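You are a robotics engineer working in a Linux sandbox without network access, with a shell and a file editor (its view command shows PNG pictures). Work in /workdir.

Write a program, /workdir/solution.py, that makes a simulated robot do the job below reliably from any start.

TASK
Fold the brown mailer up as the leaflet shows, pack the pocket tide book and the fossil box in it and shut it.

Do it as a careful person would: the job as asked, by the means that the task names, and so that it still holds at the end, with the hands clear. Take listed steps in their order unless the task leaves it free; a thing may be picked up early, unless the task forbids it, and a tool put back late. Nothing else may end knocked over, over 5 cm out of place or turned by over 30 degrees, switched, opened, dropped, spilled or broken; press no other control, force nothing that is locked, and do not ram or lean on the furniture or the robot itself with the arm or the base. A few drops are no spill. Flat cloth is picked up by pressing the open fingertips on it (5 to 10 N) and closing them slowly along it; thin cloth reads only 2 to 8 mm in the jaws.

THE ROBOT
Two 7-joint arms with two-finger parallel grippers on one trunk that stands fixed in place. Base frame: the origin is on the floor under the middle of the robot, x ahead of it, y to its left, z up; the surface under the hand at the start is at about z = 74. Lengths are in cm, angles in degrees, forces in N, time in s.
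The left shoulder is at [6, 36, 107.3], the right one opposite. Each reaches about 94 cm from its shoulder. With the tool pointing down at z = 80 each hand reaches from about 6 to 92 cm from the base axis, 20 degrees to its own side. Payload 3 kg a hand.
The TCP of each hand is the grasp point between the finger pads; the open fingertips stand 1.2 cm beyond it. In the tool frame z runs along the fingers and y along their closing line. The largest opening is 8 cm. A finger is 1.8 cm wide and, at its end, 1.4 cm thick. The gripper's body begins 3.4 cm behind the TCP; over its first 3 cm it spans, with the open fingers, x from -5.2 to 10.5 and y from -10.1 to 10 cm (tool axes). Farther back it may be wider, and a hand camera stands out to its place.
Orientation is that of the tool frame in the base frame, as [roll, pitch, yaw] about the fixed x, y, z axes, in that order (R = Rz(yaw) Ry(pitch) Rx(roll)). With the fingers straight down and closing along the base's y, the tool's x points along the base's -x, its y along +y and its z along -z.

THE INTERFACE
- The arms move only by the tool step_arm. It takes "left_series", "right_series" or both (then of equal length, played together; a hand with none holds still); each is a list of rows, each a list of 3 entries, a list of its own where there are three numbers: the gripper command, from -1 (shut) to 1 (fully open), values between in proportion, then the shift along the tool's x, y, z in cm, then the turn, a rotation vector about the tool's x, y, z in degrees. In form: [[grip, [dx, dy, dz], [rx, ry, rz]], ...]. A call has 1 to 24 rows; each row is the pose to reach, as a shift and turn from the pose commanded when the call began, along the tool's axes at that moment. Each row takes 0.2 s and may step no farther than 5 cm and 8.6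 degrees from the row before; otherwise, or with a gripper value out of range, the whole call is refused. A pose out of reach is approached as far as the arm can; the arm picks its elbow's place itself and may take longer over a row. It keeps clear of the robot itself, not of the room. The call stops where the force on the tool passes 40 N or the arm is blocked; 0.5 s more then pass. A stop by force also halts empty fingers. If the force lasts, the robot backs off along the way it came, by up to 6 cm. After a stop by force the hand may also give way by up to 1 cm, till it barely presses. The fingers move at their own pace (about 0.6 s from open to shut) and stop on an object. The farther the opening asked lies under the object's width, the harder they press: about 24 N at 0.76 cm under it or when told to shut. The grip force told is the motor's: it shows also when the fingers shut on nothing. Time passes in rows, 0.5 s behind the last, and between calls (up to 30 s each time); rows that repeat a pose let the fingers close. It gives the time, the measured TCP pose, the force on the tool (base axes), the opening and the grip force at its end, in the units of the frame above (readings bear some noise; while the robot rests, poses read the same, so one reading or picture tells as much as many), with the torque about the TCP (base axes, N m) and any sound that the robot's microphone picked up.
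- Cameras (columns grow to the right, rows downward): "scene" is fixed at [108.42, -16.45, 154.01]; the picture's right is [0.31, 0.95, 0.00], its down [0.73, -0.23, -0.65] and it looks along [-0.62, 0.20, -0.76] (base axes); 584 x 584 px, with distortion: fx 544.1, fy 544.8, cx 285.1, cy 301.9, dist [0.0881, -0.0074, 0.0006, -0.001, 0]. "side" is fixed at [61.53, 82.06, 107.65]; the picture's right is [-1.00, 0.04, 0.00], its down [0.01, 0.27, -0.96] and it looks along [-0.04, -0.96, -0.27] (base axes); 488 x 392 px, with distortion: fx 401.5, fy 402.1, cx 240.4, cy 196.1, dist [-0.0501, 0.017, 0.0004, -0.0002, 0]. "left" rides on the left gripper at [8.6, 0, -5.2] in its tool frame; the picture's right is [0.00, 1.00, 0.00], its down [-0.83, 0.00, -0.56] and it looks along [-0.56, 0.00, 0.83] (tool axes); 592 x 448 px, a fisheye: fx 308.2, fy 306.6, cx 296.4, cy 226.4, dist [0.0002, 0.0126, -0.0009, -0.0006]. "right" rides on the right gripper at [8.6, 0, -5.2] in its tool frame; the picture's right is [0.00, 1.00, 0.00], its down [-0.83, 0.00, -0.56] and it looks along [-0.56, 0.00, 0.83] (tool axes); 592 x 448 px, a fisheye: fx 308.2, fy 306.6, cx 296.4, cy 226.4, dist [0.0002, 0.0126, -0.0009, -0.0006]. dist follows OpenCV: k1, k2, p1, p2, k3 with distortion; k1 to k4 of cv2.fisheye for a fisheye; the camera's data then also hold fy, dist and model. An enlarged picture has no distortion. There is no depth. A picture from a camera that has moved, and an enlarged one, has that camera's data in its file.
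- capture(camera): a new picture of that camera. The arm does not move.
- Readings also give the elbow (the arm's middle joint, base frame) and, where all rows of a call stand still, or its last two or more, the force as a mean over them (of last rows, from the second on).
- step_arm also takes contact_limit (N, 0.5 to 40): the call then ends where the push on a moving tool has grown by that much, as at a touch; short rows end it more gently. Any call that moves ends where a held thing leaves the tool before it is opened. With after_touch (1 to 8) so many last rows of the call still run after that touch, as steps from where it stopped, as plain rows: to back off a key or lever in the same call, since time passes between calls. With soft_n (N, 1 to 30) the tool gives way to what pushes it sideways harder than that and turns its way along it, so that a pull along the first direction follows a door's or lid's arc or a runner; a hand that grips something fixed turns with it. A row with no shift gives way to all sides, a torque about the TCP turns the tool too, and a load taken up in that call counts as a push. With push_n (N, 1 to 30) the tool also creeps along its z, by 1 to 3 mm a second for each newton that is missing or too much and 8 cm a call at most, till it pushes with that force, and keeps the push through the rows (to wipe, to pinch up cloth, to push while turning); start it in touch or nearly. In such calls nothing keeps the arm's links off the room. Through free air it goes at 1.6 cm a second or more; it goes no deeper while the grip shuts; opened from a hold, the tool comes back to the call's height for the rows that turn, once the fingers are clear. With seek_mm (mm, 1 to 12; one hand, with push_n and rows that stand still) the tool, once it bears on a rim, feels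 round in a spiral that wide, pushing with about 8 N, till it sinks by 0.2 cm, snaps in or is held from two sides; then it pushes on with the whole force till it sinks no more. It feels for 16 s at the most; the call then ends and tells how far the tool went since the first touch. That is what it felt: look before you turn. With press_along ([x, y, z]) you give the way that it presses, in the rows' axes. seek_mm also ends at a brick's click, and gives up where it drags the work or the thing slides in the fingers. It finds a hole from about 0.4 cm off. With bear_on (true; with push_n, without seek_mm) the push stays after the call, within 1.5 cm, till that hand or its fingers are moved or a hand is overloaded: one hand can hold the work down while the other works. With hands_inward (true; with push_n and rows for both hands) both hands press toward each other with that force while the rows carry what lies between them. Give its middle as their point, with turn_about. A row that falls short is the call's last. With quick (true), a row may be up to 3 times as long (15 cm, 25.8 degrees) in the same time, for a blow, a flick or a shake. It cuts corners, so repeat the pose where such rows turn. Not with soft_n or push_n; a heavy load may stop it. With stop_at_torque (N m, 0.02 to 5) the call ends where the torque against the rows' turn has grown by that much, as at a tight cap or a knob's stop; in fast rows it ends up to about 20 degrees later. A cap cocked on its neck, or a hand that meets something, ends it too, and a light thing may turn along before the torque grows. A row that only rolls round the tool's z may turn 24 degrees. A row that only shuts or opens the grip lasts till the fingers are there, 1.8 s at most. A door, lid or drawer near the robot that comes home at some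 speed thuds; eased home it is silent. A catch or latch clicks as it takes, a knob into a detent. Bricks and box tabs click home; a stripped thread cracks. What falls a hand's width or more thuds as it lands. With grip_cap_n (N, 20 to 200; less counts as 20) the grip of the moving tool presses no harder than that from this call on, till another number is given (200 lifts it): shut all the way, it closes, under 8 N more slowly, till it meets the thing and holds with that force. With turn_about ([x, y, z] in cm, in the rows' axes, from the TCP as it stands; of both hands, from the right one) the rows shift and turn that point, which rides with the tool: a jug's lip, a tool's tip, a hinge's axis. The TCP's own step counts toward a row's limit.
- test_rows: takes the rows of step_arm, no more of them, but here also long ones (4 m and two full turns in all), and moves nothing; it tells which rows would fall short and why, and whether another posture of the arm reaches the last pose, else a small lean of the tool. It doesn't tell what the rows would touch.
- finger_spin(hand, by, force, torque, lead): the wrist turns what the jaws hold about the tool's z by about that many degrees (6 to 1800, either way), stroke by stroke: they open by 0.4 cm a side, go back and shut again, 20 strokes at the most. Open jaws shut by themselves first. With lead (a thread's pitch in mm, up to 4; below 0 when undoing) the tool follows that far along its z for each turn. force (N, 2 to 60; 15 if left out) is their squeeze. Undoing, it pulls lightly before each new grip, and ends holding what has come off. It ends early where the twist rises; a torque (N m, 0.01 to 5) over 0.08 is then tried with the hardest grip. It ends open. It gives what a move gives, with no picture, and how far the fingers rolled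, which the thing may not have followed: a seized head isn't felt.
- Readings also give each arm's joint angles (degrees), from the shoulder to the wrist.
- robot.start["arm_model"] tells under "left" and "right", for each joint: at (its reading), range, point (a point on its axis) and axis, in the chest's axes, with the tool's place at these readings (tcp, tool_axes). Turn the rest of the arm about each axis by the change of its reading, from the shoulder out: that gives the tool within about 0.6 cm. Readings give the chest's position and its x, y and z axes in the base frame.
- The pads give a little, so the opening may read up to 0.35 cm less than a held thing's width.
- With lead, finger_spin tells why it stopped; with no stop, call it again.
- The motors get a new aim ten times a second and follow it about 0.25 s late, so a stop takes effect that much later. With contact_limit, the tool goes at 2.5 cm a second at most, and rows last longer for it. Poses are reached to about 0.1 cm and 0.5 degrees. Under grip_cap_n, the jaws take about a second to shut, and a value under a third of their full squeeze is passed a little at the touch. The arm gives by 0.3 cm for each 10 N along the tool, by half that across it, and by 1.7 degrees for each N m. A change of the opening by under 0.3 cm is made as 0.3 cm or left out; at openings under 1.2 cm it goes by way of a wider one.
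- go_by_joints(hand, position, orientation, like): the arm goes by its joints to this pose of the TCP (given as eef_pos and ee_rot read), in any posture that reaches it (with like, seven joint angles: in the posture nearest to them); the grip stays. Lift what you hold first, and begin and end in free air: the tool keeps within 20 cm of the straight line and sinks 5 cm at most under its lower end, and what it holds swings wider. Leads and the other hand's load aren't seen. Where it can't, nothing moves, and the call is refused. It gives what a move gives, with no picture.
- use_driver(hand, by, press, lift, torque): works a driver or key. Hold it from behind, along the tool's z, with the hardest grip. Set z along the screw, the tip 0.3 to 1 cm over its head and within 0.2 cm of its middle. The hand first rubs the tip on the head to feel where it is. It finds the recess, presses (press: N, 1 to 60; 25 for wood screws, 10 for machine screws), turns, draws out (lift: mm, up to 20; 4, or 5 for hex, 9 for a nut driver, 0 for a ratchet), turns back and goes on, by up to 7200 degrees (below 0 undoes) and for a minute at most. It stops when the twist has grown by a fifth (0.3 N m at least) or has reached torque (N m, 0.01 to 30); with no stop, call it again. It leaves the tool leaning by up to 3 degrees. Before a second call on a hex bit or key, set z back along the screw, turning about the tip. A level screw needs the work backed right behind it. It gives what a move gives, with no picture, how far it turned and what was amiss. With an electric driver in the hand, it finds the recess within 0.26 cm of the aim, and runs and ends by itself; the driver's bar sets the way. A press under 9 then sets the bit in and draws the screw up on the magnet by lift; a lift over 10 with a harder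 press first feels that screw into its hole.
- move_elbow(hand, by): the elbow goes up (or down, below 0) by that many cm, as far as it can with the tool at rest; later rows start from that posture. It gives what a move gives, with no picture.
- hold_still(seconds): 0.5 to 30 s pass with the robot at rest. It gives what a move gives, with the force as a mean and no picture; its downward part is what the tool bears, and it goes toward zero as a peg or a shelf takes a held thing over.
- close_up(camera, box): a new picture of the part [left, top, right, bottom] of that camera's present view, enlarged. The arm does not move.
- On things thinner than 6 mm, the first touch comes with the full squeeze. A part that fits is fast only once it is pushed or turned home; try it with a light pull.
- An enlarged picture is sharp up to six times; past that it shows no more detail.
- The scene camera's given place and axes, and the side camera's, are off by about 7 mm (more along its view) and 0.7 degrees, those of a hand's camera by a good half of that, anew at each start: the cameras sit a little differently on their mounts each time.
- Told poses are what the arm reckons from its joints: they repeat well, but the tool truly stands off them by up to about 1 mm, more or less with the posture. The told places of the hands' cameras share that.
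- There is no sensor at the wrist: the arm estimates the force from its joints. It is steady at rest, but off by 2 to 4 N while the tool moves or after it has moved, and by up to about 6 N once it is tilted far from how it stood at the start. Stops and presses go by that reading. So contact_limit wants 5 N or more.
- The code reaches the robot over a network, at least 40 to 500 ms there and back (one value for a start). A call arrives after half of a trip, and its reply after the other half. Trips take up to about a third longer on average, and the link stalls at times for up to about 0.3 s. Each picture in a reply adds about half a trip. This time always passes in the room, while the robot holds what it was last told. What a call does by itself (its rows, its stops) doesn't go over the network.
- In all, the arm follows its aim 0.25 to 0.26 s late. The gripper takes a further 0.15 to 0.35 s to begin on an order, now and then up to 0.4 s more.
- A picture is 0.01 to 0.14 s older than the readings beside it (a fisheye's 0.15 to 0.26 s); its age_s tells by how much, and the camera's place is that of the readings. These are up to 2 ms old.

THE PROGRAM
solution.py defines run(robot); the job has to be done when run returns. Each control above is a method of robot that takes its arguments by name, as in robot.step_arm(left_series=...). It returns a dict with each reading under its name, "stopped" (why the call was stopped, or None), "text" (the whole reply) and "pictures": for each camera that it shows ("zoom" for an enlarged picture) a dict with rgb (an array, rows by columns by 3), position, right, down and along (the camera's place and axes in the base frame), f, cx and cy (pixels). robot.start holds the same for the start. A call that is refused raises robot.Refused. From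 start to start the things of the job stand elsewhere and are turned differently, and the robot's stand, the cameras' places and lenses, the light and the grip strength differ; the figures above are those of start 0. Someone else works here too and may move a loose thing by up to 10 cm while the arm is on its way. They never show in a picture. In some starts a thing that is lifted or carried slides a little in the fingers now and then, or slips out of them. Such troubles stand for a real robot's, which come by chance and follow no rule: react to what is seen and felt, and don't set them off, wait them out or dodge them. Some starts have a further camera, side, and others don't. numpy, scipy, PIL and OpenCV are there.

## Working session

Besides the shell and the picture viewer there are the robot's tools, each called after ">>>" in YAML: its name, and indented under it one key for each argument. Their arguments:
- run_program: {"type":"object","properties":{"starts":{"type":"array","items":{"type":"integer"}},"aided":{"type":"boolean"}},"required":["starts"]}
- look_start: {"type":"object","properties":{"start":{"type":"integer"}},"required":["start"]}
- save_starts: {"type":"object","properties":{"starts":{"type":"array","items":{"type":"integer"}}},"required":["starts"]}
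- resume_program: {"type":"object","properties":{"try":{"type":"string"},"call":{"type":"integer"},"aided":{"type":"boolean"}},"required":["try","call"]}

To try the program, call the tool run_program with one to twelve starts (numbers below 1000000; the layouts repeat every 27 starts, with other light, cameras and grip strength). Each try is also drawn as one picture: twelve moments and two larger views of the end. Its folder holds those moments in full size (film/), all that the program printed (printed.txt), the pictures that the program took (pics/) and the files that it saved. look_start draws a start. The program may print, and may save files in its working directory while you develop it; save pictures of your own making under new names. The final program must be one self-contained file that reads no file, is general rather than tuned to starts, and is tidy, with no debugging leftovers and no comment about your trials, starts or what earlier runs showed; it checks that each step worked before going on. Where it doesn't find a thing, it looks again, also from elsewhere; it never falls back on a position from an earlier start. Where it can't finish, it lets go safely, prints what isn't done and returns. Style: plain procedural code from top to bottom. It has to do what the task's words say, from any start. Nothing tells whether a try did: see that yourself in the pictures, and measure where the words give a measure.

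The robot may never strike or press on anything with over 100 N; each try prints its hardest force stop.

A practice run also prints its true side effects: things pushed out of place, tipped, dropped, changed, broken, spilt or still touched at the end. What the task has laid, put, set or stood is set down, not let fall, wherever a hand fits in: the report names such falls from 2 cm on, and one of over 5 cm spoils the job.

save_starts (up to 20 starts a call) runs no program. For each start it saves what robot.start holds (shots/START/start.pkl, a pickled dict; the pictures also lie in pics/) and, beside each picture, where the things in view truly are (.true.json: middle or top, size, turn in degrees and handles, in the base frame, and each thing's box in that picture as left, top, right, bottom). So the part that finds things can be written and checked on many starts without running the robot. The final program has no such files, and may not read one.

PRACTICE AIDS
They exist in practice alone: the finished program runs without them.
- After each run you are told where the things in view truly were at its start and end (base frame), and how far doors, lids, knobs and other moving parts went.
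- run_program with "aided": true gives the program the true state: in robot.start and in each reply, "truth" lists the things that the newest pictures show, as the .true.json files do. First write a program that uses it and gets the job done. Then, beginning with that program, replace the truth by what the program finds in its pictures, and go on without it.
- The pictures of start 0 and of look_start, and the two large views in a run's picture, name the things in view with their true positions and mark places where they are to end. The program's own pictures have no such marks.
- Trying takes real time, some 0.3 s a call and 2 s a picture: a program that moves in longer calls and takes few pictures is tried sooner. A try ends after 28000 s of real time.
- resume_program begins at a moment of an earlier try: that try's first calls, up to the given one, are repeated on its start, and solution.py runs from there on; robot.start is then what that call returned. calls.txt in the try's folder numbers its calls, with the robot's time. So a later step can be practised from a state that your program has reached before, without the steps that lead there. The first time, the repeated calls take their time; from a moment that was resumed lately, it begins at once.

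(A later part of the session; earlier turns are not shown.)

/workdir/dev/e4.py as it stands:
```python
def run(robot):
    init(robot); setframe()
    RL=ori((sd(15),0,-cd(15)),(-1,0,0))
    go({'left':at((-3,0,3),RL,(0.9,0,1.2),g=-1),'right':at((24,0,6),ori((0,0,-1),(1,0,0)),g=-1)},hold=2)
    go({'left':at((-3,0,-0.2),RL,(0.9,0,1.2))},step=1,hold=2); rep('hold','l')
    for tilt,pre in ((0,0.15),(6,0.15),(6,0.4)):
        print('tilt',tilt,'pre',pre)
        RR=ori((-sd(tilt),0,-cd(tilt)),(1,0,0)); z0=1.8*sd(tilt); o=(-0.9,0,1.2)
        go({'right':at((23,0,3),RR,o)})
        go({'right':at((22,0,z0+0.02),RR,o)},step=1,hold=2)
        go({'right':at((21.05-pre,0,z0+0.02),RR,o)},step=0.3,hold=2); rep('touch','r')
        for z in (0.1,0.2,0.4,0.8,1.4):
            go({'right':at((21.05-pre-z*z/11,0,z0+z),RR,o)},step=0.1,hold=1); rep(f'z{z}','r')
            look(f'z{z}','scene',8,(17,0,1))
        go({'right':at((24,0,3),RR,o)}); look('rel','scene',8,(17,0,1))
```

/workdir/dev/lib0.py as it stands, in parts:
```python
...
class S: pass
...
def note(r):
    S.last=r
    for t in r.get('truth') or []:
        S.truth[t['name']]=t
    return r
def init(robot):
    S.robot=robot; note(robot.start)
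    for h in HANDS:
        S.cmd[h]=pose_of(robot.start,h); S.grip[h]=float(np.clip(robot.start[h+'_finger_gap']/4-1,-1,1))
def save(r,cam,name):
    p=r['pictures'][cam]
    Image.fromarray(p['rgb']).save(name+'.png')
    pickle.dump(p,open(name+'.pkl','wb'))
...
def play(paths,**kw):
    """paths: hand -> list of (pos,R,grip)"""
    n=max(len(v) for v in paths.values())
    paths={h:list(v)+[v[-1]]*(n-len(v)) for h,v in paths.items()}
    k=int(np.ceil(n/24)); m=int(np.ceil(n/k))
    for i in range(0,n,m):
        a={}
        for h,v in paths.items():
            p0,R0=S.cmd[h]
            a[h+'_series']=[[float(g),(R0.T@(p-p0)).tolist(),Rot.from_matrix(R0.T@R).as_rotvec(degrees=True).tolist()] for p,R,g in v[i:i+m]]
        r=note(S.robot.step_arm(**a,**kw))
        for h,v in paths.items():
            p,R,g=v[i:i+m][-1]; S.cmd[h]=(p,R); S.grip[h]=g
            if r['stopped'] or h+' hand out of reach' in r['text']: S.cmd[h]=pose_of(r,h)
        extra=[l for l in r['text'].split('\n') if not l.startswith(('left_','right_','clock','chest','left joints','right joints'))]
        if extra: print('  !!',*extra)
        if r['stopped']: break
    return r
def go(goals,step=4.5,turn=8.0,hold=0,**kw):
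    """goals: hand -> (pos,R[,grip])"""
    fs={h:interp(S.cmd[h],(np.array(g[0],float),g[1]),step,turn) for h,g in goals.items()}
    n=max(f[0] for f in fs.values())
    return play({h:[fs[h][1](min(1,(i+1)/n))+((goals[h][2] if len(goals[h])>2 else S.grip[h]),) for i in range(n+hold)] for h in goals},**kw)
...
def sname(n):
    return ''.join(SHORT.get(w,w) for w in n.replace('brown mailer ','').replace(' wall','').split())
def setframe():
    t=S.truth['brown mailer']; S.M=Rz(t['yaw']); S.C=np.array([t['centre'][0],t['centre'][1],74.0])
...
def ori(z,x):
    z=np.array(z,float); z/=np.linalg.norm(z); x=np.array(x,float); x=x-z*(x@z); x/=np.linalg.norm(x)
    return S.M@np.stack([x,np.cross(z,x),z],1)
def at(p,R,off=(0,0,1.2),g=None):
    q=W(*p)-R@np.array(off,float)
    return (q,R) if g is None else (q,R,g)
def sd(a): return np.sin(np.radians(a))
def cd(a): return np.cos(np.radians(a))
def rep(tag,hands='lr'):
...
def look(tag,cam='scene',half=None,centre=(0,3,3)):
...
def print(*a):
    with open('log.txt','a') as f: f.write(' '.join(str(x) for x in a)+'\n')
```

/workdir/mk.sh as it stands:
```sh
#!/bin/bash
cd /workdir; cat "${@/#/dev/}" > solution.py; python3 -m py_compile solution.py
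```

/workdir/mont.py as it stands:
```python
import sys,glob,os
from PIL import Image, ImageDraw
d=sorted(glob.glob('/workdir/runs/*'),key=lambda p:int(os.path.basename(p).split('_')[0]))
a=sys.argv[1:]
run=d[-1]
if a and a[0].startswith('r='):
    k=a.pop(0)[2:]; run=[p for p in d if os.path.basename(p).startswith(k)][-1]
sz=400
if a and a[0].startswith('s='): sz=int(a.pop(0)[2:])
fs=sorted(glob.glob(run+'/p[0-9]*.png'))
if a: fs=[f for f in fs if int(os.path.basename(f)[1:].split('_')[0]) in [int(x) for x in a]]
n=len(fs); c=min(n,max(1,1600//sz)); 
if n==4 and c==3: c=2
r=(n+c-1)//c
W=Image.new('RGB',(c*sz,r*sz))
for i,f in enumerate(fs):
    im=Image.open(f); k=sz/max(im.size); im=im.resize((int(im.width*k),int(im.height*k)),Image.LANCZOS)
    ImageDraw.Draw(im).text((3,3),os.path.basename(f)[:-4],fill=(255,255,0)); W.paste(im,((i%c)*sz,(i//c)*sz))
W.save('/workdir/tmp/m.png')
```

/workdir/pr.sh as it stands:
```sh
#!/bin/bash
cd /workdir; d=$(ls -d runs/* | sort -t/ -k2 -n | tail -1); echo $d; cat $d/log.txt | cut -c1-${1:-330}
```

>>> run_program:
  starts: [0]
  aided: true

```text
start 0: the program ran to its end; ended at 60 s after 47 calls; force stops 1, the hardest at 40 N; side effects: none; picture: runs/006_start0/film.png
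truly, at the start (base frame, cm): brown mailer middle [49.6, 3.9, 74.1], turned -98.0 degrees; pocket tide book middle [64.6, 28.4, 75.6], turned 113.0 degrees; brown mailer inside top [50.0, 3.8, 74.3], turned -98.0 degrees; fossil box middle [55.1, -28.9, 75.6], turned -147.0 degrees; brown mailer left inner wall middle [52.2, 22.0, 74.1], turned to 0.0 degrees (shut 90.0, open 0.0); brown mailer left wall top middle [51.7, 18.8, 74.1], turned to 0.0 degrees (shut 90.0, open 0.0); brown mailer left outer wall middle [51.3, 15.5, 74.1], turned to -0.0 degrees (shut 90.0, open 0.0); brown mailer left back ear middle [59.5, 13.5, 74.1], turned to 0.0 degrees (shut 90.0, open 0.0); loan board middle [64.6, 28.4, 74.4], turned 29.0 degrees; brown mailer left front ear middle [42.8, 15.9, 74.1], turned to -0.0 degrees (shut 90.0, open 0.0); brown mailer left lid wing middle [67.9, 11.1, 74.1], turned to 0.0 degrees (shut 90.0, open 0.0); brown mailer right back ear middle [56.4, -8.2, 74.1], turned to 0.0 degrees (shut 90.0, open 0.0); brown mailer back wall middle [58.1, 2.6, 74.1], turned to -0.0 degrees (shut 90.0, open 0.0); brown mailer right lid wing middle [65.1, -8.4, 74.1], turned to 0.0 degrees (shut 90.0, open 0.0); brown mailer right inner wall middle [46.9, -14.3, 74.1], turned to 0.0 degrees (shut 90.0, open 0.0); brown mailer right wall top middle [47.4, -11.1, 74.1], turned to 0.0 degrees (shut 90.0, open 0.0)
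truly, at the end (base frame, cm): brown mailer middle [49.7, 4.3, 74.1], turned -99.0 degrees; pocket tide book middle [64.6, 28.4, 75.6], turned 113.0 degrees; brown mailer inside top [50.1, 4.2, 74.3], turned -99.0 degrees; fossil box middle [55.1, -28.9, 75.6], turned -147.0 degrees; brown mailer right inner wall middle [46.9, -13.8, 74.2], turned to -0.0 degrees (shut 90.0, open 0.0); brown mailer front wall middle [41.3, 5.6, 74.2], turned to 0.0 degrees (shut 90.0, open 0.0); brown mailer back wall middle [58.3, 2.9, 74.1], turned to -0.0 degrees (shut 90.0, open 0.0); brown mailer left outer wall middle [51.6, 15.9, 74.2], turned to 0.0 degrees (shut 90.0, open 0.0); brown mailer right wall top middle [47.4, -10.6, 74.2], turned to -0.0 degrees (shut 90.0, open 0.0); brown mailer left front ear middle [43.1, 16.4, 74.2], turned to 0.0 degrees (shut 90.0, open 0.0); brown mailer left back ear middle [59.8, 13.8, 74.2], turned to 0.0 degrees (shut 90.0, open 0.0); loan board middle [55.1, -28.9, 74.4], turned 116.0 degrees; brown mailer left wall top middle [52.1, 19.2, 74.2], turned to -0.0 degrees (shut 90.0, open 0.0); brown mailer right outer wall middle [47.9, -7.4, 74.2], turned to 0.0 degrees (shut 90.0, open 0.0); brown mailer right front ear middle [39.7, -5.3, 74.2], turned to 0.0 degrees (shut 90.0, open 0.0); brown mailer right back ear middle [56.4, -7.9, 74.2], turned to 0.0 degrees (shut 90.0, open 0.0)
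truly, parts that move: brown mailer left inner wall turns from 90 (shut) to 0 (open) degrees: 0 at the start, 0 to 0 on the way, -0 at the end; brown mailer left wall top turns from 90 (shut) to 0 (open) degrees: 0 at the start, 0 to 0 on the way, -0 at the end; brown mailer left outer wall turns from 90 (shut) to 0 (open) degrees: -0 at the start, -0 to -0 on the way, 0 at the end; brown mailer left back ear turns from 90 (shut) to 0 (open) degrees: 0 at the start, 0 to 0 on the way, 0 at the end; brown mailer left front ear turns from 90 (shut) to 0 (open) degrees: -0 at the start, -0 to -0 on the way, 0 at the end; brown mailer left lid wing turns from 90 (shut) to 0 (open) degrees: 0 at the start, 0 to 0 on the way, 0 at the end; brown mailer right back ear turns from 90 (shut) to 0 (open) degrees: 0 at the start, 0 to 0 on the way, 0 at the end; brown mailer back wall turns from 90 (shut) to 0 (open) degrees: -0 at the start, -0 to -0 on the way, -0 at the end
```

```bash
cd /workdir; ./pr.sh
```

```text
runs/006_start0
  !! stops so far: 1, the hardest at 40 N stopped in row 5 (left hand): the force on the tool passed its limit at 40 N (the readings are from after the stop); the commanded pose is now the measured one
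hold: | l err[0. 0. 0.] F[ 0.5 -0.1 -0.4] g0.98
tilt 0 pre 0.15
  !! stops so far: 1, the hardest at 40 N
  !! stops so far: 1, the hardest at 40 N
  !! stops so far: 1, the hardest at 40 N
touch: | r err[0.02 0.01 0.07] F[ 2.9  2.4 -1.8] g0.0
  !! stops so far: 1, the hardest at 40 N
z0.1: | r err[0.02 0.01 0.  ] F[ 2.9  2.4 -1.8] g0.0
  [0 z0.1] M[-0.21  0.07  0.2 ] y-98.0 t0 
  !! stops so far: 1, the hardest at 40 N
z0.2: | r err[0.02 0.03 0.01] F[ 2.1  1.8 -2.1] g0.0
  [1 z0.2] M[-0.21  0.07  0.2 ] y-98.0 t0 
  !! stops so far: 1, the hardest at 40 N
z0.4: | r err[ 0.05 -0.01  0.03] F[ 0.9  1.2 -2. ] g0.0
  [2 z0.4] M[-0.21  0.07  0.2 ] y-98.0 t0 
  !! stops so far: 1, the hardest at 40 N
z0.8: | r err[ 0.08 -0.03  0.05] F[ 0.3  1.4 -0.9] g0.0
  [3 z0.8] M[-0.21  0.07  0.2 ] y-98.0 t0 
  !! stops so far: 1, the hardest at 40 N
z1.4: | r err[-0.01  0.02  0.02] F[ 2.2 -0.6 -2.9] g0.0
  [4 z1.4] M[-0.21  0.07  0.2 ] y-98.0 t0 
  !! stops so far: 1, the hardest at 40 N
  [5 rel] M[-0.21  0.07  0.2 ] y-99.0 t0 
tilt 6 pre 0.15
  !! stops so far: 1, the hardest at 40 N
  !! stops so far: 1, the hardest at 40 N
  !! stops so far: 1, the hardest at 40 N
touch: | r err[ 0.05 -0.01  0.04] F[ 0.9  0.  -0.6] g0.0
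  !! stops so far: 1, the hardest at 40 N
z0.1: | r err[ 0.06 -0.02  0.06] F[ 1.8  0.9 -0.9] g0.0
  [6 z0.1] M[-0.21  0.07  0.1 ] y-99.0 t0 
  !! stops so far: 1, the hardest at 40 N
z0.2: | r err[ 0.08 -0.02  0.07] F[1.  1.4 0.3] g0.0
  [7 z0.2] M[-0.21  0.07  0.1 ] y-99.0 t0 
  !! stops so far: 1, the hardest at 40 N
z0.4: | r err[ 0.08 -0.02  0.08] F[ 1.6  0.  -1.1] g0.0
  [8 z0.4] M[-0.21  0.07  0.1 ] y-99.0 t0 
  !! stops so far: 1, the hardest at 40 N
z0.8: | r err[ 0.07 -0.04  0.04] F[ 1.7  0.8 -2.2] g0.0
  [9 z0.8] M[-0.21  0.07  0.1 ] y-99.0 t0 
  !! stops so far: 1, the hardest at 40 N
z1.4: | r err[ 0.06 -0.02  0.05] F[ 1.  -0.5 -0.9] g0.0
  [10 z1.4] M[-0.21  0.07  0.2 ] y-99.0 t0 
  !! stops so far: 1, the hardest at 40 N
  [11 rel] M[-0.21  0.07  0.2 ] y-99.0 t0 
tilt 6 pre 0.4
  !! stops so far: 1, the hardest at 40 N
  !! stops so far: 1, the hardest at 40 N
  !! stops so far: 1, the hardest at 40 N
touch: | r err[ 0.06 -0.02  0.07] F[ 2.2  1.3 -0.2] g0.0
  !! stops so far: 1, the hardest at 40 N
z0.1: | r err[ 0.07 -0.06  0.1 ] F[ 2.5  1.5 -1.3] g0.0
  [12 z0.1] M[-0.41  0.04  0.2 ] y-99.0 t0 
  !! stops so far: 1, the hardest at 40 N
z0.2: | r err[ 0.08 -0.05  0.09] F[ 1.6  0.9 -0.8] g0.0
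  [13 z0.2] M[-0.41  0.04  0.2 ] y-99.0 t0 
  !! stops so far: 1, the hardest at 40 N
z0.4: | r err[ 0.09 -0.03  0.04] F[ 1.8  1.4 -1.3] g0.0
  [14 z0.4] M[-0.41  0.04  0.2 ] y-99.0 t0 
  !! stops so far: 1, the hardest at 40 N
z0.8: | r err[ 0.01 -0.07  0.  ] F[ 1.3  1.5 -2. ] g0.0
  [15 z0.8] M[-0.41  0.04  0.2 ] y-99.0 t0 
  !! stops so far: 1, the hardest at 40 N
z1.4: | r err[ 0.   -0.05  0.06] F[ 2.3 -0.5 -2.4] g0.0
  [16 z1.4] M[-0.41  0.04  0.2 ] y-99.0 t0 
  !! stops so far: 1, the hardest at 40 N
  [17 rel] M[-0.41  0.04  0.1 ] y-99.0 t0 
```

```bash
cd /workdir; sed -i "s/'left joints','right joints'))\]/'left joints','right joints','stops so far'))]/" dev/lib0.py; python3 - <<'E'
s=open('dev/e4.py').read()
s=s.replace("go({'left':at((-3,0,-0.2),RL,(0.9,0,1.2))},step=1,hold=2)","go({'left':at((-3,0,0.6),RL,(0.9,0,1.2))},step=1,hold=2); go({'left':at((-3,0,-0.2),RL,(0.9,0,1.2))},step=0.2,hold=2)")
s=s.replace("go({'right':at((22,0,z0+0.02),RR,o)},step=1,hold=2)","go({'right':at((22,0,z0+0.4),RR,o)},step=1,hold=2); go({'right':at((22,0,z0+0.02),RR,o)},step=0.2,hold=1)")
s=s.replace("(0.1,0.2,0.4,0.8,1.4)","(0.15,0.4,0.8,1.4)")
open('dev/e4.py','w').write(s)
E
./mk.sh lib0.py e4.py
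```

```text
(no output)
```

>>> run_program:
  starts: [0]
  aided: true

```text
start 0: the program ran to its end; ended at 61 s after 45 calls; force stops 0; side effects: mailer is still touched; picture: runs/007_start0/film.png
truly, at the start (base frame, cm): brown mailer middle [49.6, 3.9, 74.1], turned -98.0 degrees; pocket tide book middle [64.6, 28.4, 75.6], turned 113.0 degrees; brown mailer inside top [50.0, 3.8, 74.3], turned -98.0 degrees; fossil box middle [55.1, -28.9, 75.6], turned -147.0 degrees; brown mailer left inner wall middle [52.2, 22.0, 74.1], turned to 0.0 degrees (shut 90.0, open 0.0); brown mailer left wall top middle [51.7, 18.8, 74.1], turned to 0.0 degrees (shut 90.0, open 0.0); brown mailer left outer wall middle [51.3, 15.5, 74.1], turned to -0.0 degrees (shut 90.0, open 0.0); brown mailer left back ear middle [59.5, 13.5, 74.1], turned to 0.0 degrees (shut 90.0, open 0.0); loan board middle [64.6, 28.4, 74.4], turned 29.0 degrees; brown mailer left front ear middle [42.8, 15.9, 74.1], turned to -0.0 degrees (shut 90.0, open 0.0); brown mailer left lid wing middle [67.9, 11.1, 74.1], turned to 0.0 degrees (shut 90.0, open 0.0); brown mailer right back ear middle [56.4, -8.2, 74.1], turned to 0.0 degrees (shut 90.0, open 0.0); brown mailer back wall middle [58.1, 2.6, 74.1], turned to -0.0 degrees (shut 90.0, open 0.0); brown mailer right lid wing middle [65.1, -8.4, 74.1], turned to 0.0 degrees (shut 90.0, open 0.0); brown mailer right inner wall middle [46.9, -14.3, 74.1], turned to 0.0 degrees (shut 90.0, open 0.0); brown mailer right wall top middle [47.4, -11.1, 74.1], turned to 0.0 degrees (shut 90.0, open 0.0)
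truly, at the end (base frame, cm): brown mailer middle [49.7, 4.0, 74.1], turned -98.0 degrees; pocket tide book middle [64.6, 28.4, 75.6], turned 113.0 degrees; brown mailer inside top [50.1, 4.0, 74.3], turned -98.0 degrees; fossil box middle [55.1, -28.9, 75.6], turned -147.0 degrees; brown mailer right inner wall middle [47.0, -14.1, 74.2], turned to 0.5 degrees (shut 90.0, open 0.0); brown mailer back wall middle [58.2, 2.8, 74.1], turned to -0.0 degrees (shut 90.0, open 0.0); brown mailer front wall middle [41.2, 5.3, 74.2], turned to 0.0 degrees (shut 90.0, open 0.0); brown mailer left outer wall middle [51.4, 15.7, 74.2], turned to 0.0 degrees (shut 90.0, open 0.0); brown mailer right wall top middle [47.5, -10.9, 74.2], turned to 0.5 degrees (shut 90.0, open 0.0); brown mailer left back ear middle [59.7, 13.6, 74.2], turned to 0.0 degrees (shut 90.0, open 0.0); brown mailer left front ear middle [42.9, 16.1, 74.2], turned to 0.0 degrees (shut 90.0, open 0.0); loan board middle [55.1, -28.9, 74.4], turned 116.0 degrees; brown mailer left wall top middle [51.9, 18.9, 74.2], turned to -0.0 degrees (shut 90.0, open 0.0); brown mailer right outer wall middle [48.0, -7.7, 74.2], turned to 0.0 degrees (shut 90.0, open 0.0); brown mailer right back ear middle [56.5, -8.1, 74.2], turned to 0.0 degrees (shut 90.0, open 0.0); brown mailer right front ear middle [39.7, -5.6, 74.2], turned to 0.0 degrees (shut 90.0, open 0.0)
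truly, parts that move: brown mailer left inner wall turns from 90 (shut) to 0 (open) degrees: 0 at the start, 0 to 0 on the way, -0 at the end; brown mailer left wall top turns from 90 (shut) to 0 (open) degrees: 0 at the start, 0 to 0 on the way, -0 at the end; brown mailer left outer wall turns from 90 (shut) to 0 (open) degrees: -0 at the start, -0 to -0 on the way, 0 at the end; brown mailer left back ear turns from 90 (shut) to 0 (open) degrees: 0 at the start, 0 to 0 on the way, 0 at the end; brown mailer left front ear turns from 90 (shut) to 0 (open) degrees: -0 at the start, -0 to -0 on the way, 0 at the end; brown mailer left lid wing turns from 90 (shut) to 0 (open) degrees: 0 at the start, 0 to 0 on the way, 0 at the end; brown mailer right back ear turns from 90 (shut) to 0 (open) degrees: 0 at the start, 0 to 0 on the way, 0 at the end; brown mailer back wall turns from 90 (shut) to 0 (open) degrees: -0 at the start, -0 to -0 on the way, -0 at the end
```

```bash
cd /workdir; ./pr.sh
```

```text
runs/007_start0
hold: | l err[-0.04  0.02  0.47] F[-0.9 -5.5 12.4] g0.0
tilt 0 pre 0.15
touch: | r err[0.2  0.   0.03] F[ 6.6  1.  -1.3] g0.0
z0.15: | r err[ 0.17  0.02 -0.  ] F[ 6.7 -0.5 -1.1] g0.0
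  [0 z0.15] M[0.  0.  0.1] y-98.0 t0 
z0.4: | r err[ 0.17 -0.01 -0.01] F[ 5.9 -0.6 -1.5] g0.0
  [1 z0.4] M[0.  0.  0.1] y-98.0 t0 Router=1
z0.8: | r err[-0.01 -0.04  0.04] F[ 1.1  1.2 -2.3] g0.0
  [2 z0.8] M[-0.01  0.1   0.1 ] y-98.0 t0 Rinner=1 Router=1 Rtop=1
z1.4: | r err[ 0.06 -0.07 -0.  ] F[ 2.   1.2 -1.6] g0.0
  [3 z1.4] M[-0.01  0.1   0.1 ] y-98.0 t0 Rinner=1 Router=1 Rtop=1
  [4 rel] M[-0.01  0.1   0.1 ] y-98.0 t0 Rinner=1 Router=1 Rtop=1
tilt 6 pre 0.15
touch: | r err[ 0.12 -0.    0.04] F[ 5.   0.1 -2.9] g0.0
z0.15: | r err[ 0.12 -0.   -0.01] F[ 4.8  0.4 -2.5] g0.0
  [5 z0.15] M[-0.01  0.1   0.1 ] y-98.0 t0 Rinner=1 Router=1 Rtop=1
z0.4: | r err[ 0.13 -0.    0.02] F[ 3.7  2.2 -3. ] g0.0
  [6 z0.4] M[-0.01  0.1   0.1 ] y-98.0 t0 Rinner=1 Router=3 Rtop=1
z0.8: | r err[ 0.16 -0.04 -0.02] F[ 3.7  2.9 -3.6] g0.0
  [7 z0.8] M[-0.01  0.1   0.1 ] y-98.0 t0 Rinner=2 Router=4 Rtop=2
z1.4: | r err[ 0.19 -0.05 -0.04] F[ 7.5 -0.3 -1.6] g0.0
  [8 z1.4] M[-0.01  0.1   0.1 ] y-98.0 t0 Rinner=4 Router=4 Rtop=4
  [9 rel] M[-0.01  0.1   0.1 ] y-98.0 t0 Rinner=1 Rtop=1
tilt 6 pre 0.4
touch: | r err[ 0.28 -0.04  0.01] F[7.9 0.1 0.4] g0.0
z0.15: | r err[ 0.27  0.   -0.03] F[ 6.9 -0.9 -1.7] g0.0
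  [10 z0.15] M[-0.11  0.09  0.1 ] y-98.0 t0 Rinner=0
z0.4: | r err[ 0.01 -0.04 -0.01] F[ 2.8  0.6 -1.8] g0.0
  [11 z0.4] M[-0.11  0.09  0.1 ] y-98.0 t0 Rinner=0 Rtop=0
z0.8: | r err[ 0.03 -0.04  0.  ] F[ 0.8 -0.6 -1.7] g0.0
  [12 z0.8] M[-0.11  0.09  0.1 ] y-98.0 t0 Rinner=0 Rtop=0
z1.4: | r err[ 0.05 -0.05  0.01] F[ 2.   0.1 -1.3] g0.0
  [13 z1.4] M[-0.11  0.09  0.1 ] y-98.0 t0 Rinner=0 Rtop=0
  [14 rel] M[-0.11  0.09  0.1 ] y-98.0 t0 Rinner=0 Rtop=0
```

```bash
cd /workdir; cat > dev/e5.py <<'E'
def arc(h,R,o,pts,g,**kw):
    return play({h:[at(p,R,o,g) for p in pts]},**kw)
def run(robot):
    init(robot); setframe()
    RL=ori((sd(15),0,-cd(15)),(-1,0,0))
    go({'left':at((-6.5,2,3),RL,(0.9,0,1.2),g=-1),'right':at((6,-14,6),ori((0,0,-1),(1,0,0)),g=-1)},hold=2)
    go({'left':at((-6.5,2,0.6),RL,(0.9,0,1.2))},step=1,hold=2); go({'left':at((-6.5,2,-0.4),RL,(0.9,0,1.2))},step=0.2,hold=2); rep('hold','l')
    U=6
    for name,tilt,g,pre in (('back',0,-1,0.2),('back',5,-1,0.2),('pad',4,1,0.1),('pad',4,1,0.3)):
        print(name,'tilt',tilt,'pre',pre)
        RR=ori((0,sd(tilt),-cd(tilt)),(1,0,0))
        o=(0,-1.4,1.2) if name=='back' else (0,4,1.2); z0=(2.8 if name=='back' else 1.4)*sd(tilt)
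        go({'right':at((U,-12.5,3),RR,o,g)},hold=2)
        go({'right':at((U,-12.5,z0+0.4),RR,o)},step=1,hold=2); go({'right':at((U,-12.5,z0),RR,o)},step=0.2,hold=1)
        go({'right':at((U,-11.4+pre,z0),RR,o)},step=0.2,hold=2); rep('touch','r')
        r=5.75-pre; a0=0
        for a in (5,15):
            arc('right',RR,o,[(U,-5.65-r*cd(b),z0+r*sd(b)) for b in np.arange(a0+1.25,a+0.1,1.25)],g); a0=a; rep(f'a{a}','r')
            look(f'a{a}','side',8,(3,-8,1))
        if name=='pad' and pre>0.2: break
        go({'right':at((U,-13,3),RR,o)}); look('rel','side',8,(3,-8,1))
    for a in (45,90,115,140):
        bs=np.arange(a0+5,a+0.1,5)
        arc('right',RR,o,[(U,-5.65-rr*cd(b),z0+rr*sd(b)) for b in bs for rr in [max(4.8,r-(b-15)*0.015)]],g); rep(f'a{a}','r'); look(f'a{a}','side',8,(3,-8,1))
        arc('right',RR,o,[(U,-5.65-rr*cd(b),z0+rr*sd(b)) for b in np.arange(a-5,14,-5) for rr in [max(4.8,r-(b-15)*0.015)]],g); look(f'rel{a}','side',8,(3,-8,1)); a0=15
    robot.hold_still(seconds=20); look('later','side',8,(3,-8,1))
E
./mk.sh lib0.py e5.py
```

```text
(no output)
```

>>> run_program:
  starts: [0]
  aided: true

```text
start 0: the program ran to its end; ended at 122 s after 61 calls; force stops 0; side effects: mailer is still touched; picture: runs/008_start0/film.png
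truly, at the start (base frame, cm): brown mailer middle [49.6, 3.9, 74.1], turned -98.0 degrees; pocket tide book middle [64.6, 28.4, 75.6], turned 113.0 degrees; brown mailer inside top [50.0, 3.8, 74.3], turned -98.0 degrees; fossil box middle [55.1, -28.9, 75.6], turned -147.0 degrees; brown mailer left inner wall middle [52.2, 22.0, 74.1], turned to 0.0 degrees (shut 90.0, open 0.0); brown mailer left wall top middle [51.7, 18.8, 74.1], turned to 0.0 degrees (shut 90.0, open 0.0); brown mailer left outer wall middle [51.3, 15.5, 74.1], turned to -0.0 degrees (shut 90.0, open 0.0); brown mailer left back ear middle [59.5, 13.5, 74.1], turned to 0.0 degrees (shut 90.0, open 0.0); loan board middle [64.6, 28.4, 74.4], turned 29.0 degrees; brown mailer left front ear middle [42.8, 15.9, 74.1], turned to -0.0 degrees (shut 90.0, open 0.0); brown mailer left lid wing middle [67.9, 11.1, 74.1], turned to 0.0 degrees (shut 90.0, open 0.0); brown mailer right back ear middle [56.4, -8.2, 74.1], turned to 0.0 degrees (shut 90.0, open 0.0); brown mailer back wall middle [58.1, 2.6, 74.1], turned to -0.0 degrees (shut 90.0, open 0.0); brown mailer right lid wing middle [65.1, -8.4, 74.1], turned to 0.0 degrees (shut 90.0, open 0.0); brown mailer right inner wall middle [46.9, -14.3, 74.1], turned to 0.0 degrees (shut 90.0, open 0.0); brown mailer right wall top middle [47.4, -11.1, 74.1], turned to 0.0 degrees (shut 90.0, open 0.0)
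truly, at the end (base frame, cm): brown mailer middle [49.9, 3.7, 74.1], turned -97.0 degrees; pocket tide book middle [64.6, 28.4, 75.6], turned 113.0 degrees; brown mailer inside top [50.3, 3.7, 74.3], turned -97.0 degrees; fossil box middle [55.1, -28.9, 75.6], turned -147.0 degrees; brown mailer right front ear middle [40.2, -6.1, 74.2], turned to -0.0 degrees (shut 90.0, open 0.0); brown mailer left outer wall middle [51.4, 15.4, 74.2], turned to 0.0 degrees (shut 90.0, open 0.0); brown mailer front wall middle [41.4, 4.8, 74.2], turned to 1.1 degrees (shut 90.0, open 0.0); brown mailer left back ear middle [59.7, 13.6, 74.2], turned to 0.0 degrees (shut 90.0, open 0.0); brown mailer back wall middle [58.5, 2.7, 74.1], turned to 0.0 degrees (shut 90.0, open 0.0); brown mailer left wall top middle [51.8, 18.7, 74.2], turned to -0.0 degrees (shut 90.0, open 0.0); brown mailer right outer wall middle [48.5, -8.0, 74.2], turned to -0.0 degrees (shut 90.0, open 0.0); brown mailer left front ear middle [42.9, 15.7, 74.2], turned to 0.0 degrees (shut 90.0, open 0.0); brown mailer right wall top middle [48.0, -11.2, 74.1], turned to -0.0 degrees (shut 90.0, open 0.0); brown mailer left inner wall middle [52.2, 21.9, 74.2], turned to -0.0 degrees (shut 90.0, open 0.0); brown mailer right inner wall middle [47.6, -14.4, 74.1], turned to 0.0 degrees (shut 90.0, open 0.0); brown mailer left lid wing middle [68.1, 11.4, 74.2], turned to 0.0 degrees (shut 90.0, open 0.0)
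truly, parts that move: brown mailer left inner wall turns from 90 (shut) to 0 (open) degrees: 0 at the start, 0 to 0 on the way, -0 at the end; brown mailer left wall top turns from 90 (shut) to 0 (open) degrees: 0 at the start, 0 to 0 on the way, -0 at the end; brown mailer left outer wall turns from 90 (shut) to 0 (open) degrees: -0 at the start, -0 to -0 on the way, 0 at the end; brown mailer left back ear turns from 90 (shut) to 0 (open) degrees: 0 at the start, 0 to 0 on the way, 0 at the end; brown mailer left front ear turns from 90 (shut) to 0 (open) degrees: -0 at the start, -0 to -0 on the way, 0 at the end; brown mailer left lid wing turns from 90 (shut) to 0 (open) degrees: 0 at the start, 0 to 0 on the way, 0 at the end; brown mailer right back ear turns from 90 (shut) to 0 (open) degrees: 0 at the start, 0 to 0 on the way, 0 at the end; brown mailer back wall turns from 90 (shut) to 0 (open) degrees: -0 at the start, -0 to -0 on the way, 0 at the end
```

```bash
cd /workdir; ./pr.sh; python3 mont.py s=320 1 4 7 10 11 12 13 14 15 16 17 18
```

```text
runs/008_start0
hold: | l err[0.   0.01 0.66] F[-2.2 -7.  16.8] g0.0
back tilt 0 pre 0.2
touch: | r err[ 0.06 -0.15  0.06] F[ 2.6 -3.  -1.6] g0.0
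a5: | r err[ 0.08 -0.14 -0.1 ] F[ 2.1 -2.1 -2.4] g0.0
  [0 a5] M[0.09 0.11 0.1 ] y-98.0 t0 f=3
a15: | r err[ 0.02 -0.01  0.03] F[ 2.4  0.6 -2.4] g0.0
  [1 a15] M[0.07 0.21 0.1 ] y-98.0 t0 f=1
  [2 rel] M[0.07 0.21 0.1 ] y-98.0 t0 f=1
back tilt 5 pre 0.2
touch: | r err[ 0.02 -0.04  0.  ] F[ 0.2 -1.5 -1.2] g0.0
a5: | r err[ 0.05 -0.02  0.04] F[ 1.6  1.9 -1.9] g0.0
  [3 a5] M[0.07 0.21 0.1 ] y-98.0 t0 f=1
a15: | r err[ 0.07  0.03 -0.01] F[ 2.2  1.  -1.5] g0.0
  [4 a15] M[0.07 0.21 0.1 ] y-98.0 t0 f=1
  [5 rel] M[0.07 0.21 0.1 ] y-98.0 t0 f=1
pad tilt 4 pre 0.1
touch: | r err[ 0.07 -0.03  0.02] F[ 2.  -0.8  0.1] g7.98
a5: | r err[ 0.03 -0.04 -0.02] F[ 0.6 -1.4 -1.6] g7.98
  [6 a5] M[0.07 0.21 0.1 ] y-98.0 t0 f=1
a15: | r err[ 0.04 -0.07 -0.02] F[ 1.7  1.7 -1.2] g7.98
  [7 a15] M[0.07 0.21 0.1 ] y-98.0 t0 f=1
  [8 rel] M[0.07 0.21 0.1 ] y-98.0 t0 f=1
pad tilt 4 pre 0.3
touch: | r err[ 0.06 -0.12  0.04] F[ 3.2 -4.3 -2. ] g8.01
a5: | r err[0.08 0.08 0.03] F[ 1.5  1.2 -0.4] g7.98
  [9 a5] M[0.16 0.32 0.1 ] y-97.0 t0 f=1
a15: | r err[ 0.04 -0.02 -0.01] F[ 1.5  1.2 -1.9] g7.98
  [10 a15] M[0.16 0.32 0.1 ] y-97.0 t0 f=1
a45: | r err[ 0.02 -0.04  0.03] F[-0.3  0.8 -3.4] g7.98
  [11 a45] M[0.16 0.32 0.1 ] y-97.0 t0 f=1
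  [12 rel45] M[0.16 0.32 0.1 ] y-97.0 t0 f=1
a90: | r err[ 0.03 -0.05  0.01] F[ 2.7 -0.8 -1. ] g7.98
  [13 a90] M[0.16 0.32 0.1 ] y-97.0 t0 f=1
  [14 rel90] M[0.16 0.32 0.1 ] y-97.0 t0 f=1
a115: | r err[0.04 0.04 0.02] F[ 1.5  0.3 -1.2] g7.98
  [15 a115] M[0.16 0.32 0.1 ] y-97.0 t0 f=1
  [16 rel115] M[0.16 0.32 0.1 ] y-97.0 t0 f=1
a140: | r err[ 0.04  0.08 -0.02] F[ 0.9 -0.3 -1.8] g7.98
  [17 a140] M[0.16 0.32 0.1 ] y-97.0 t0 f=1
  [18 rel140] M[0.16 0.32 0.1 ] y-97.0 t0 f=1
  [19 later] M[0.16 0.32 0.1 ] y-97.0 t0 f=1
```

View /workdir/tmp/m.png

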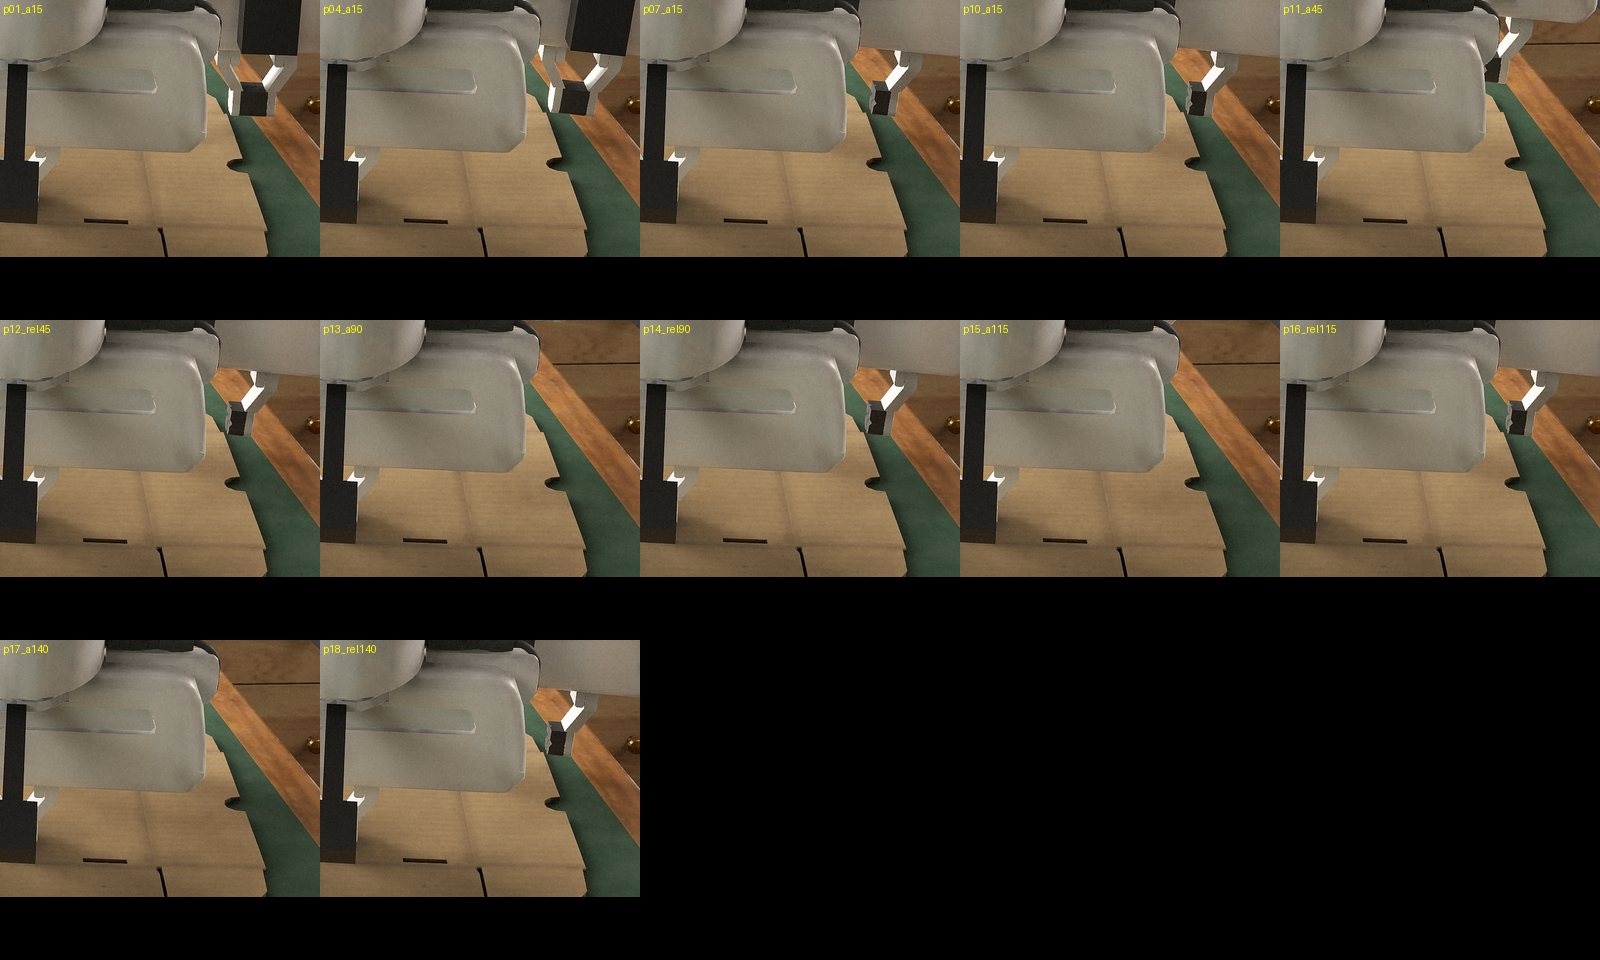

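```bash
cd /workdir; cat > dev/e6.py <<'E'
def arc(h,R,o,pts,g,**kw):
    return play({h:[at(p,R,o,g) for p in pts]},**kw)
def run(robot):
    init(robot); setframe()
    RL=ori((sd(10),0,-cd(10)),(-1,0,0))
    go({'left':at((-5.5,0,3),RL,(0.9,0,1.2),g=1),'right':at((5,-14,6),ori((0,0,-1),(1,0,0)),g=1)},hold=2)
    go({'left':at((-5.5,0,0.6),RL,(0.9,0,1.2))},step=1,hold=2); go({'left':at((-5.5,0,-0.6),RL,(0.9,0,1.2))},step=0.2,hold=2); rep('hold','l')
    U=4.5
    for name,tilt,g,pre in (('pad',4,1,0.5),):
        print(name,'tilt',tilt,'pre',pre)
        RR=ori((0,sd(tilt),-cd(tilt)),(1,0,0))
        o=(0,-1.4,1.2) if name=='back' else (0,4,1.2); z0=(2.8 if name=='back' else 1.4)*sd(tilt)
        go({'right':at((U,-12.5,3),RR,o,g)},hold=2)
        go({'right':at((U,-12.5,z0+0.4),RR,o)},step=1,hold=2); go({'right':at((U,-12.5,z0),RR,o)},step=0.2,hold=1)
        go({'right':at((U,-11.4+pre,z0),RR,o)},step=0.2,hold=2); rep('touch')
        r=5.75-pre; a0=0
        for a in (2.5,5,10,15,25):
            arc('right',RR,o,[(U,-5.65-r*cd(b),z0+r*sd(b)) for b in np.arange(a0+1.25,a+0.1,1.25)],g); a0=a; rep(f'a{a}','r')
            q=note(robot.close_up(camera='right',box=[330,260,510,440])); save(q,'zoom',f'p{S.npic:02d}_a{a}'); S.npic+=1
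            print([(sname(t['name']),t['now']) for t in q['truth'] if 'now' in t])
    r=4.9
    for a in (45,90,115,140):
        bs=np.arange(a0+5,a+0.1,5)
        arc('right',RR,o,[(U,-5.65-r*cd(b),z0+r*sd(b)) for b in bs],g); rep(f'a{a}','r'); look(f'a{a}','right')
        arc('right',RR,o,[(U,-5.65-r*cd(b),z0+r*sd(b)) for b in np.arange(a-5,14,-5)],g); look(f'rel{a}','right'); a0=15
    robot.hold_still(seconds=20); look('later','right')
E
./mk.sh lib0.py e6.py
```

```text
(no output)
```

>>> run_program:
  starts: [0]
  aided: true

```text
start 0: the program crashed; ended at 15 s after 10 calls; force stops 0; side effects: mailer is still touched; picture: runs/009_start0/film.png
truly, at the start (base frame, cm): brown mailer middle [49.6, 3.9, 74.1], turned -98.0 degrees; pocket tide book middle [64.6, 28.4, 75.6], turned 113.0 degrees; brown mailer inside top [50.0, 3.8, 74.3], turned -98.0 degrees; fossil box middle [55.1, -28.9, 75.6], turned -147.0 degrees; brown mailer left inner wall middle [52.2, 22.0, 74.1], turned to 0.0 degrees (shut 90.0, open 0.0); brown mailer left wall top middle [51.7, 18.8, 74.1], turned to 0.0 degrees (shut 90.0, open 0.0); brown mailer left outer wall middle [51.3, 15.5, 74.1], turned to -0.0 degrees (shut 90.0, open 0.0); brown mailer left back ear middle [59.5, 13.5, 74.1], turned to 0.0 degrees (shut 90.0, open 0.0); loan board middle [64.6, 28.4, 74.4], turned 29.0 degrees; brown mailer left front ear middle [42.8, 15.9, 74.1], turned to -0.0 degrees (shut 90.0, open 0.0); brown mailer left lid wing middle [67.9, 11.1, 74.1], turned to 0.0 degrees (shut 90.0, open 0.0); brown mailer right back ear middle [56.4, -8.2, 74.1], turned to 0.0 degrees (shut 90.0, open 0.0); brown mailer back wall middle [58.1, 2.6, 74.1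], turned to -0.0 degrees (shut 90.0, open 0.0); brown mailer right lid wing middle [65.1, -8.4, 74.1], turned to 0.0 degrees (shut 90.0, open 0.0); brown mailer right inner wall middle [46.9, -14.3, 74.1], turned to 0.0 degrees (shut 90.0, open 0.0); brown mailer right wall top middle [47.4, -11.1, 74.1], turned to 0.0 degrees (shut 90.0, open 0.0)
truly, at the end (base frame, cm): brown mailer middle [49.6, 3.8, 74.1], turned -98.0 degrees; pocket tide book middle [64.6, 28.4, 75.6], turned 113.0 degrees; brown mailer inside top [50.0, 3.8, 74.3], turned -98.0 degrees; fossil box middle [55.1, -28.9, 75.6], turned -147.0 degrees; brown mailer left outer wall middle [51.3, 15.5, 74.1], turned to 0.0 degrees (shut 90.0, open 0.0); brown mailer front wall middle [41.1, 5.1, 74.1], turned to 0.0 degrees (shut 90.0, open 0.0); brown mailer right front ear middle [39.6, -5.8, 74.2], turned to -0.0 degrees (shut 90.0, open 0.0); brown mailer back wall middle [58.1, 2.6, 74.1], turned to 0.0 degrees (shut 90.0, open 0.0); brown mailer left wall top middle [51.8, 18.8, 74.2], turned to -0.0 degrees (shut 90.0, open 0.0); brown mailer left back ear middle [59.5, 13.5, 74.1], turned to 0.0 degrees (shut 90.0, open 0.0); brown mailer left front ear middle [42.8, 15.9, 74.2], turned to 0.0 degrees (shut 90.0, open 0.0); brown mailer left inner wall middle [52.2, 22.0, 74.2], turned to -0.0 degrees (shut 90.0, open 0.0); brown mailer right outer wall middle [47.9, -7.8, 74.1], turned to -0.0 degrees (shut 90.0, open 0.0); brown mailer right wall top middle [47.4, -11.1, 74.1], turned to -0.0 degrees (shut 90.0, open 0.0); brown mailer lid middle [66.4, 1.4, 74.2], turned to -0.0 degrees (shut 90.0, open 0.0); brown mailer left lid wing middle [68.0, 11.1, 74.1], turned to 0.0 degrees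 (shut 90.0, open 0.0)
truly, parts that move: brown mailer left inner wall turns from 90 (shut) to 0 (open) degrees: 0 at the start, 0 to 0 on the way, -0 at the end; brown mailer left wall top turns from 90 (shut) to 0 (open) degrees: 0 at the start, 0 to 0 on the way, -0 at the end; brown mailer left outer wall turns from 90 (shut) to 0 (open) degrees: -0 at the start, -0 to -0 on the way, 0 at the end; brown mailer left back ear turns from 90 (shut) to 0 (open) degrees: 0 at the start, 0 to 0 on the way, 0 at the end; brown mailer left front ear turns from 90 (shut) to 0 (open) degrees: -0 at the start, -0 to -0 on the way, 0 at the end; brown mailer left lid wing turns from 90 (shut) to 0 (open) degrees: 0 at the start, 0 to 0 on the way, 0 at the end; brown mailer right back ear turns from 90 (shut) to 0 (open) degrees: 0 at the start, 0 to 0 on the way, 0 at the end; brown mailer back wall turns from 90 (shut) to 0 (open) degrees: -0 at the start, -0 to -0 on the way, 0 at the end
Traceback (most recent call last):
  File "solution.py", line 117, in run
    arc('right',RR,o,[(U,-5.65-r*cd(b),z0+r*sd(b)) for b in np.arange(a0+1.25,a+0.1,1.25)],g); a0=a; rep(f'a{a}','r')
    ~~~^^^^^^^^^^^^^^^^^^^^^^^^^^^^^^^^^^^^^^^^^^^^^^^^^^^^^^^^^^^^^^^^^^^^^^^^^^^^^^^^^^^^^^
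  File "solution.py", line 101, in arc
    return play({h:[at(p,R,o,g) for p in pts]},**kw)
  File "solution.py", line 38, in play
    r=note(S.robot.step_arm(**a,**kw))
           ~~~~~~~~~~~~~~~~^^^^^^^^^^
Refused: row 1 steps farther than a row can; nothing moved
```

```bash
cd /workdir; ./pr.sh; python3 mont.py s=320 0 1 2 3 4 5 7 8 9 11
```

```text
runs/009_start0
hold: | l err[-0.   -0.02  0.85] F[-0.7 -7.6 22.6] g7.98
pad tilt 4 pre 0.5
  !! right hand out of reach, approached as far as the arm can: row 2 (row 2: the arm would meet the other arm; short by 3.0 cm and 2.0 degrees)
  !! right hand out of reach, approached as far as the arm can: row 1 (row 1: the arm would meet the other arm; short by 0.9 cm and 0.0 degrees)
  !! right hand out of reach, approached as far as the arm can: row 3 (row 3: the arm would meet the other arm; short by 0.4 cm and 0.0 degrees)
  !! right hand out of reach, approached as far as the arm can: row 1 (row 1: the arm would meet the other arm; short by 2.8 cm and 1.0 degrees)
  !! right hand out of reach, approached as far as the arm can: row 2 (row 2: the arm would meet the other arm; short by 0.4 cm and 0.0 degrees)
  !! right hand out of reach, approached as far as the arm can: row 1 (row 1: the arm would meet the other arm; short by 3.4 cm and 1.0 degrees)
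touch: | l err[-0.   -0.01  0.85] F[-0.7 -7.3 22.5] g7.98 | r err[0. 0. 0.] F[ 2.3  0.4 -0.4] g8.01Traceback (most recent call last):
  File "/workdir/mont.py", line 14, in <module>
    r=(n+c-1)//c
      ~~~~~~~^^~
ZeroDivisionError: integer division or modulo by zero
```

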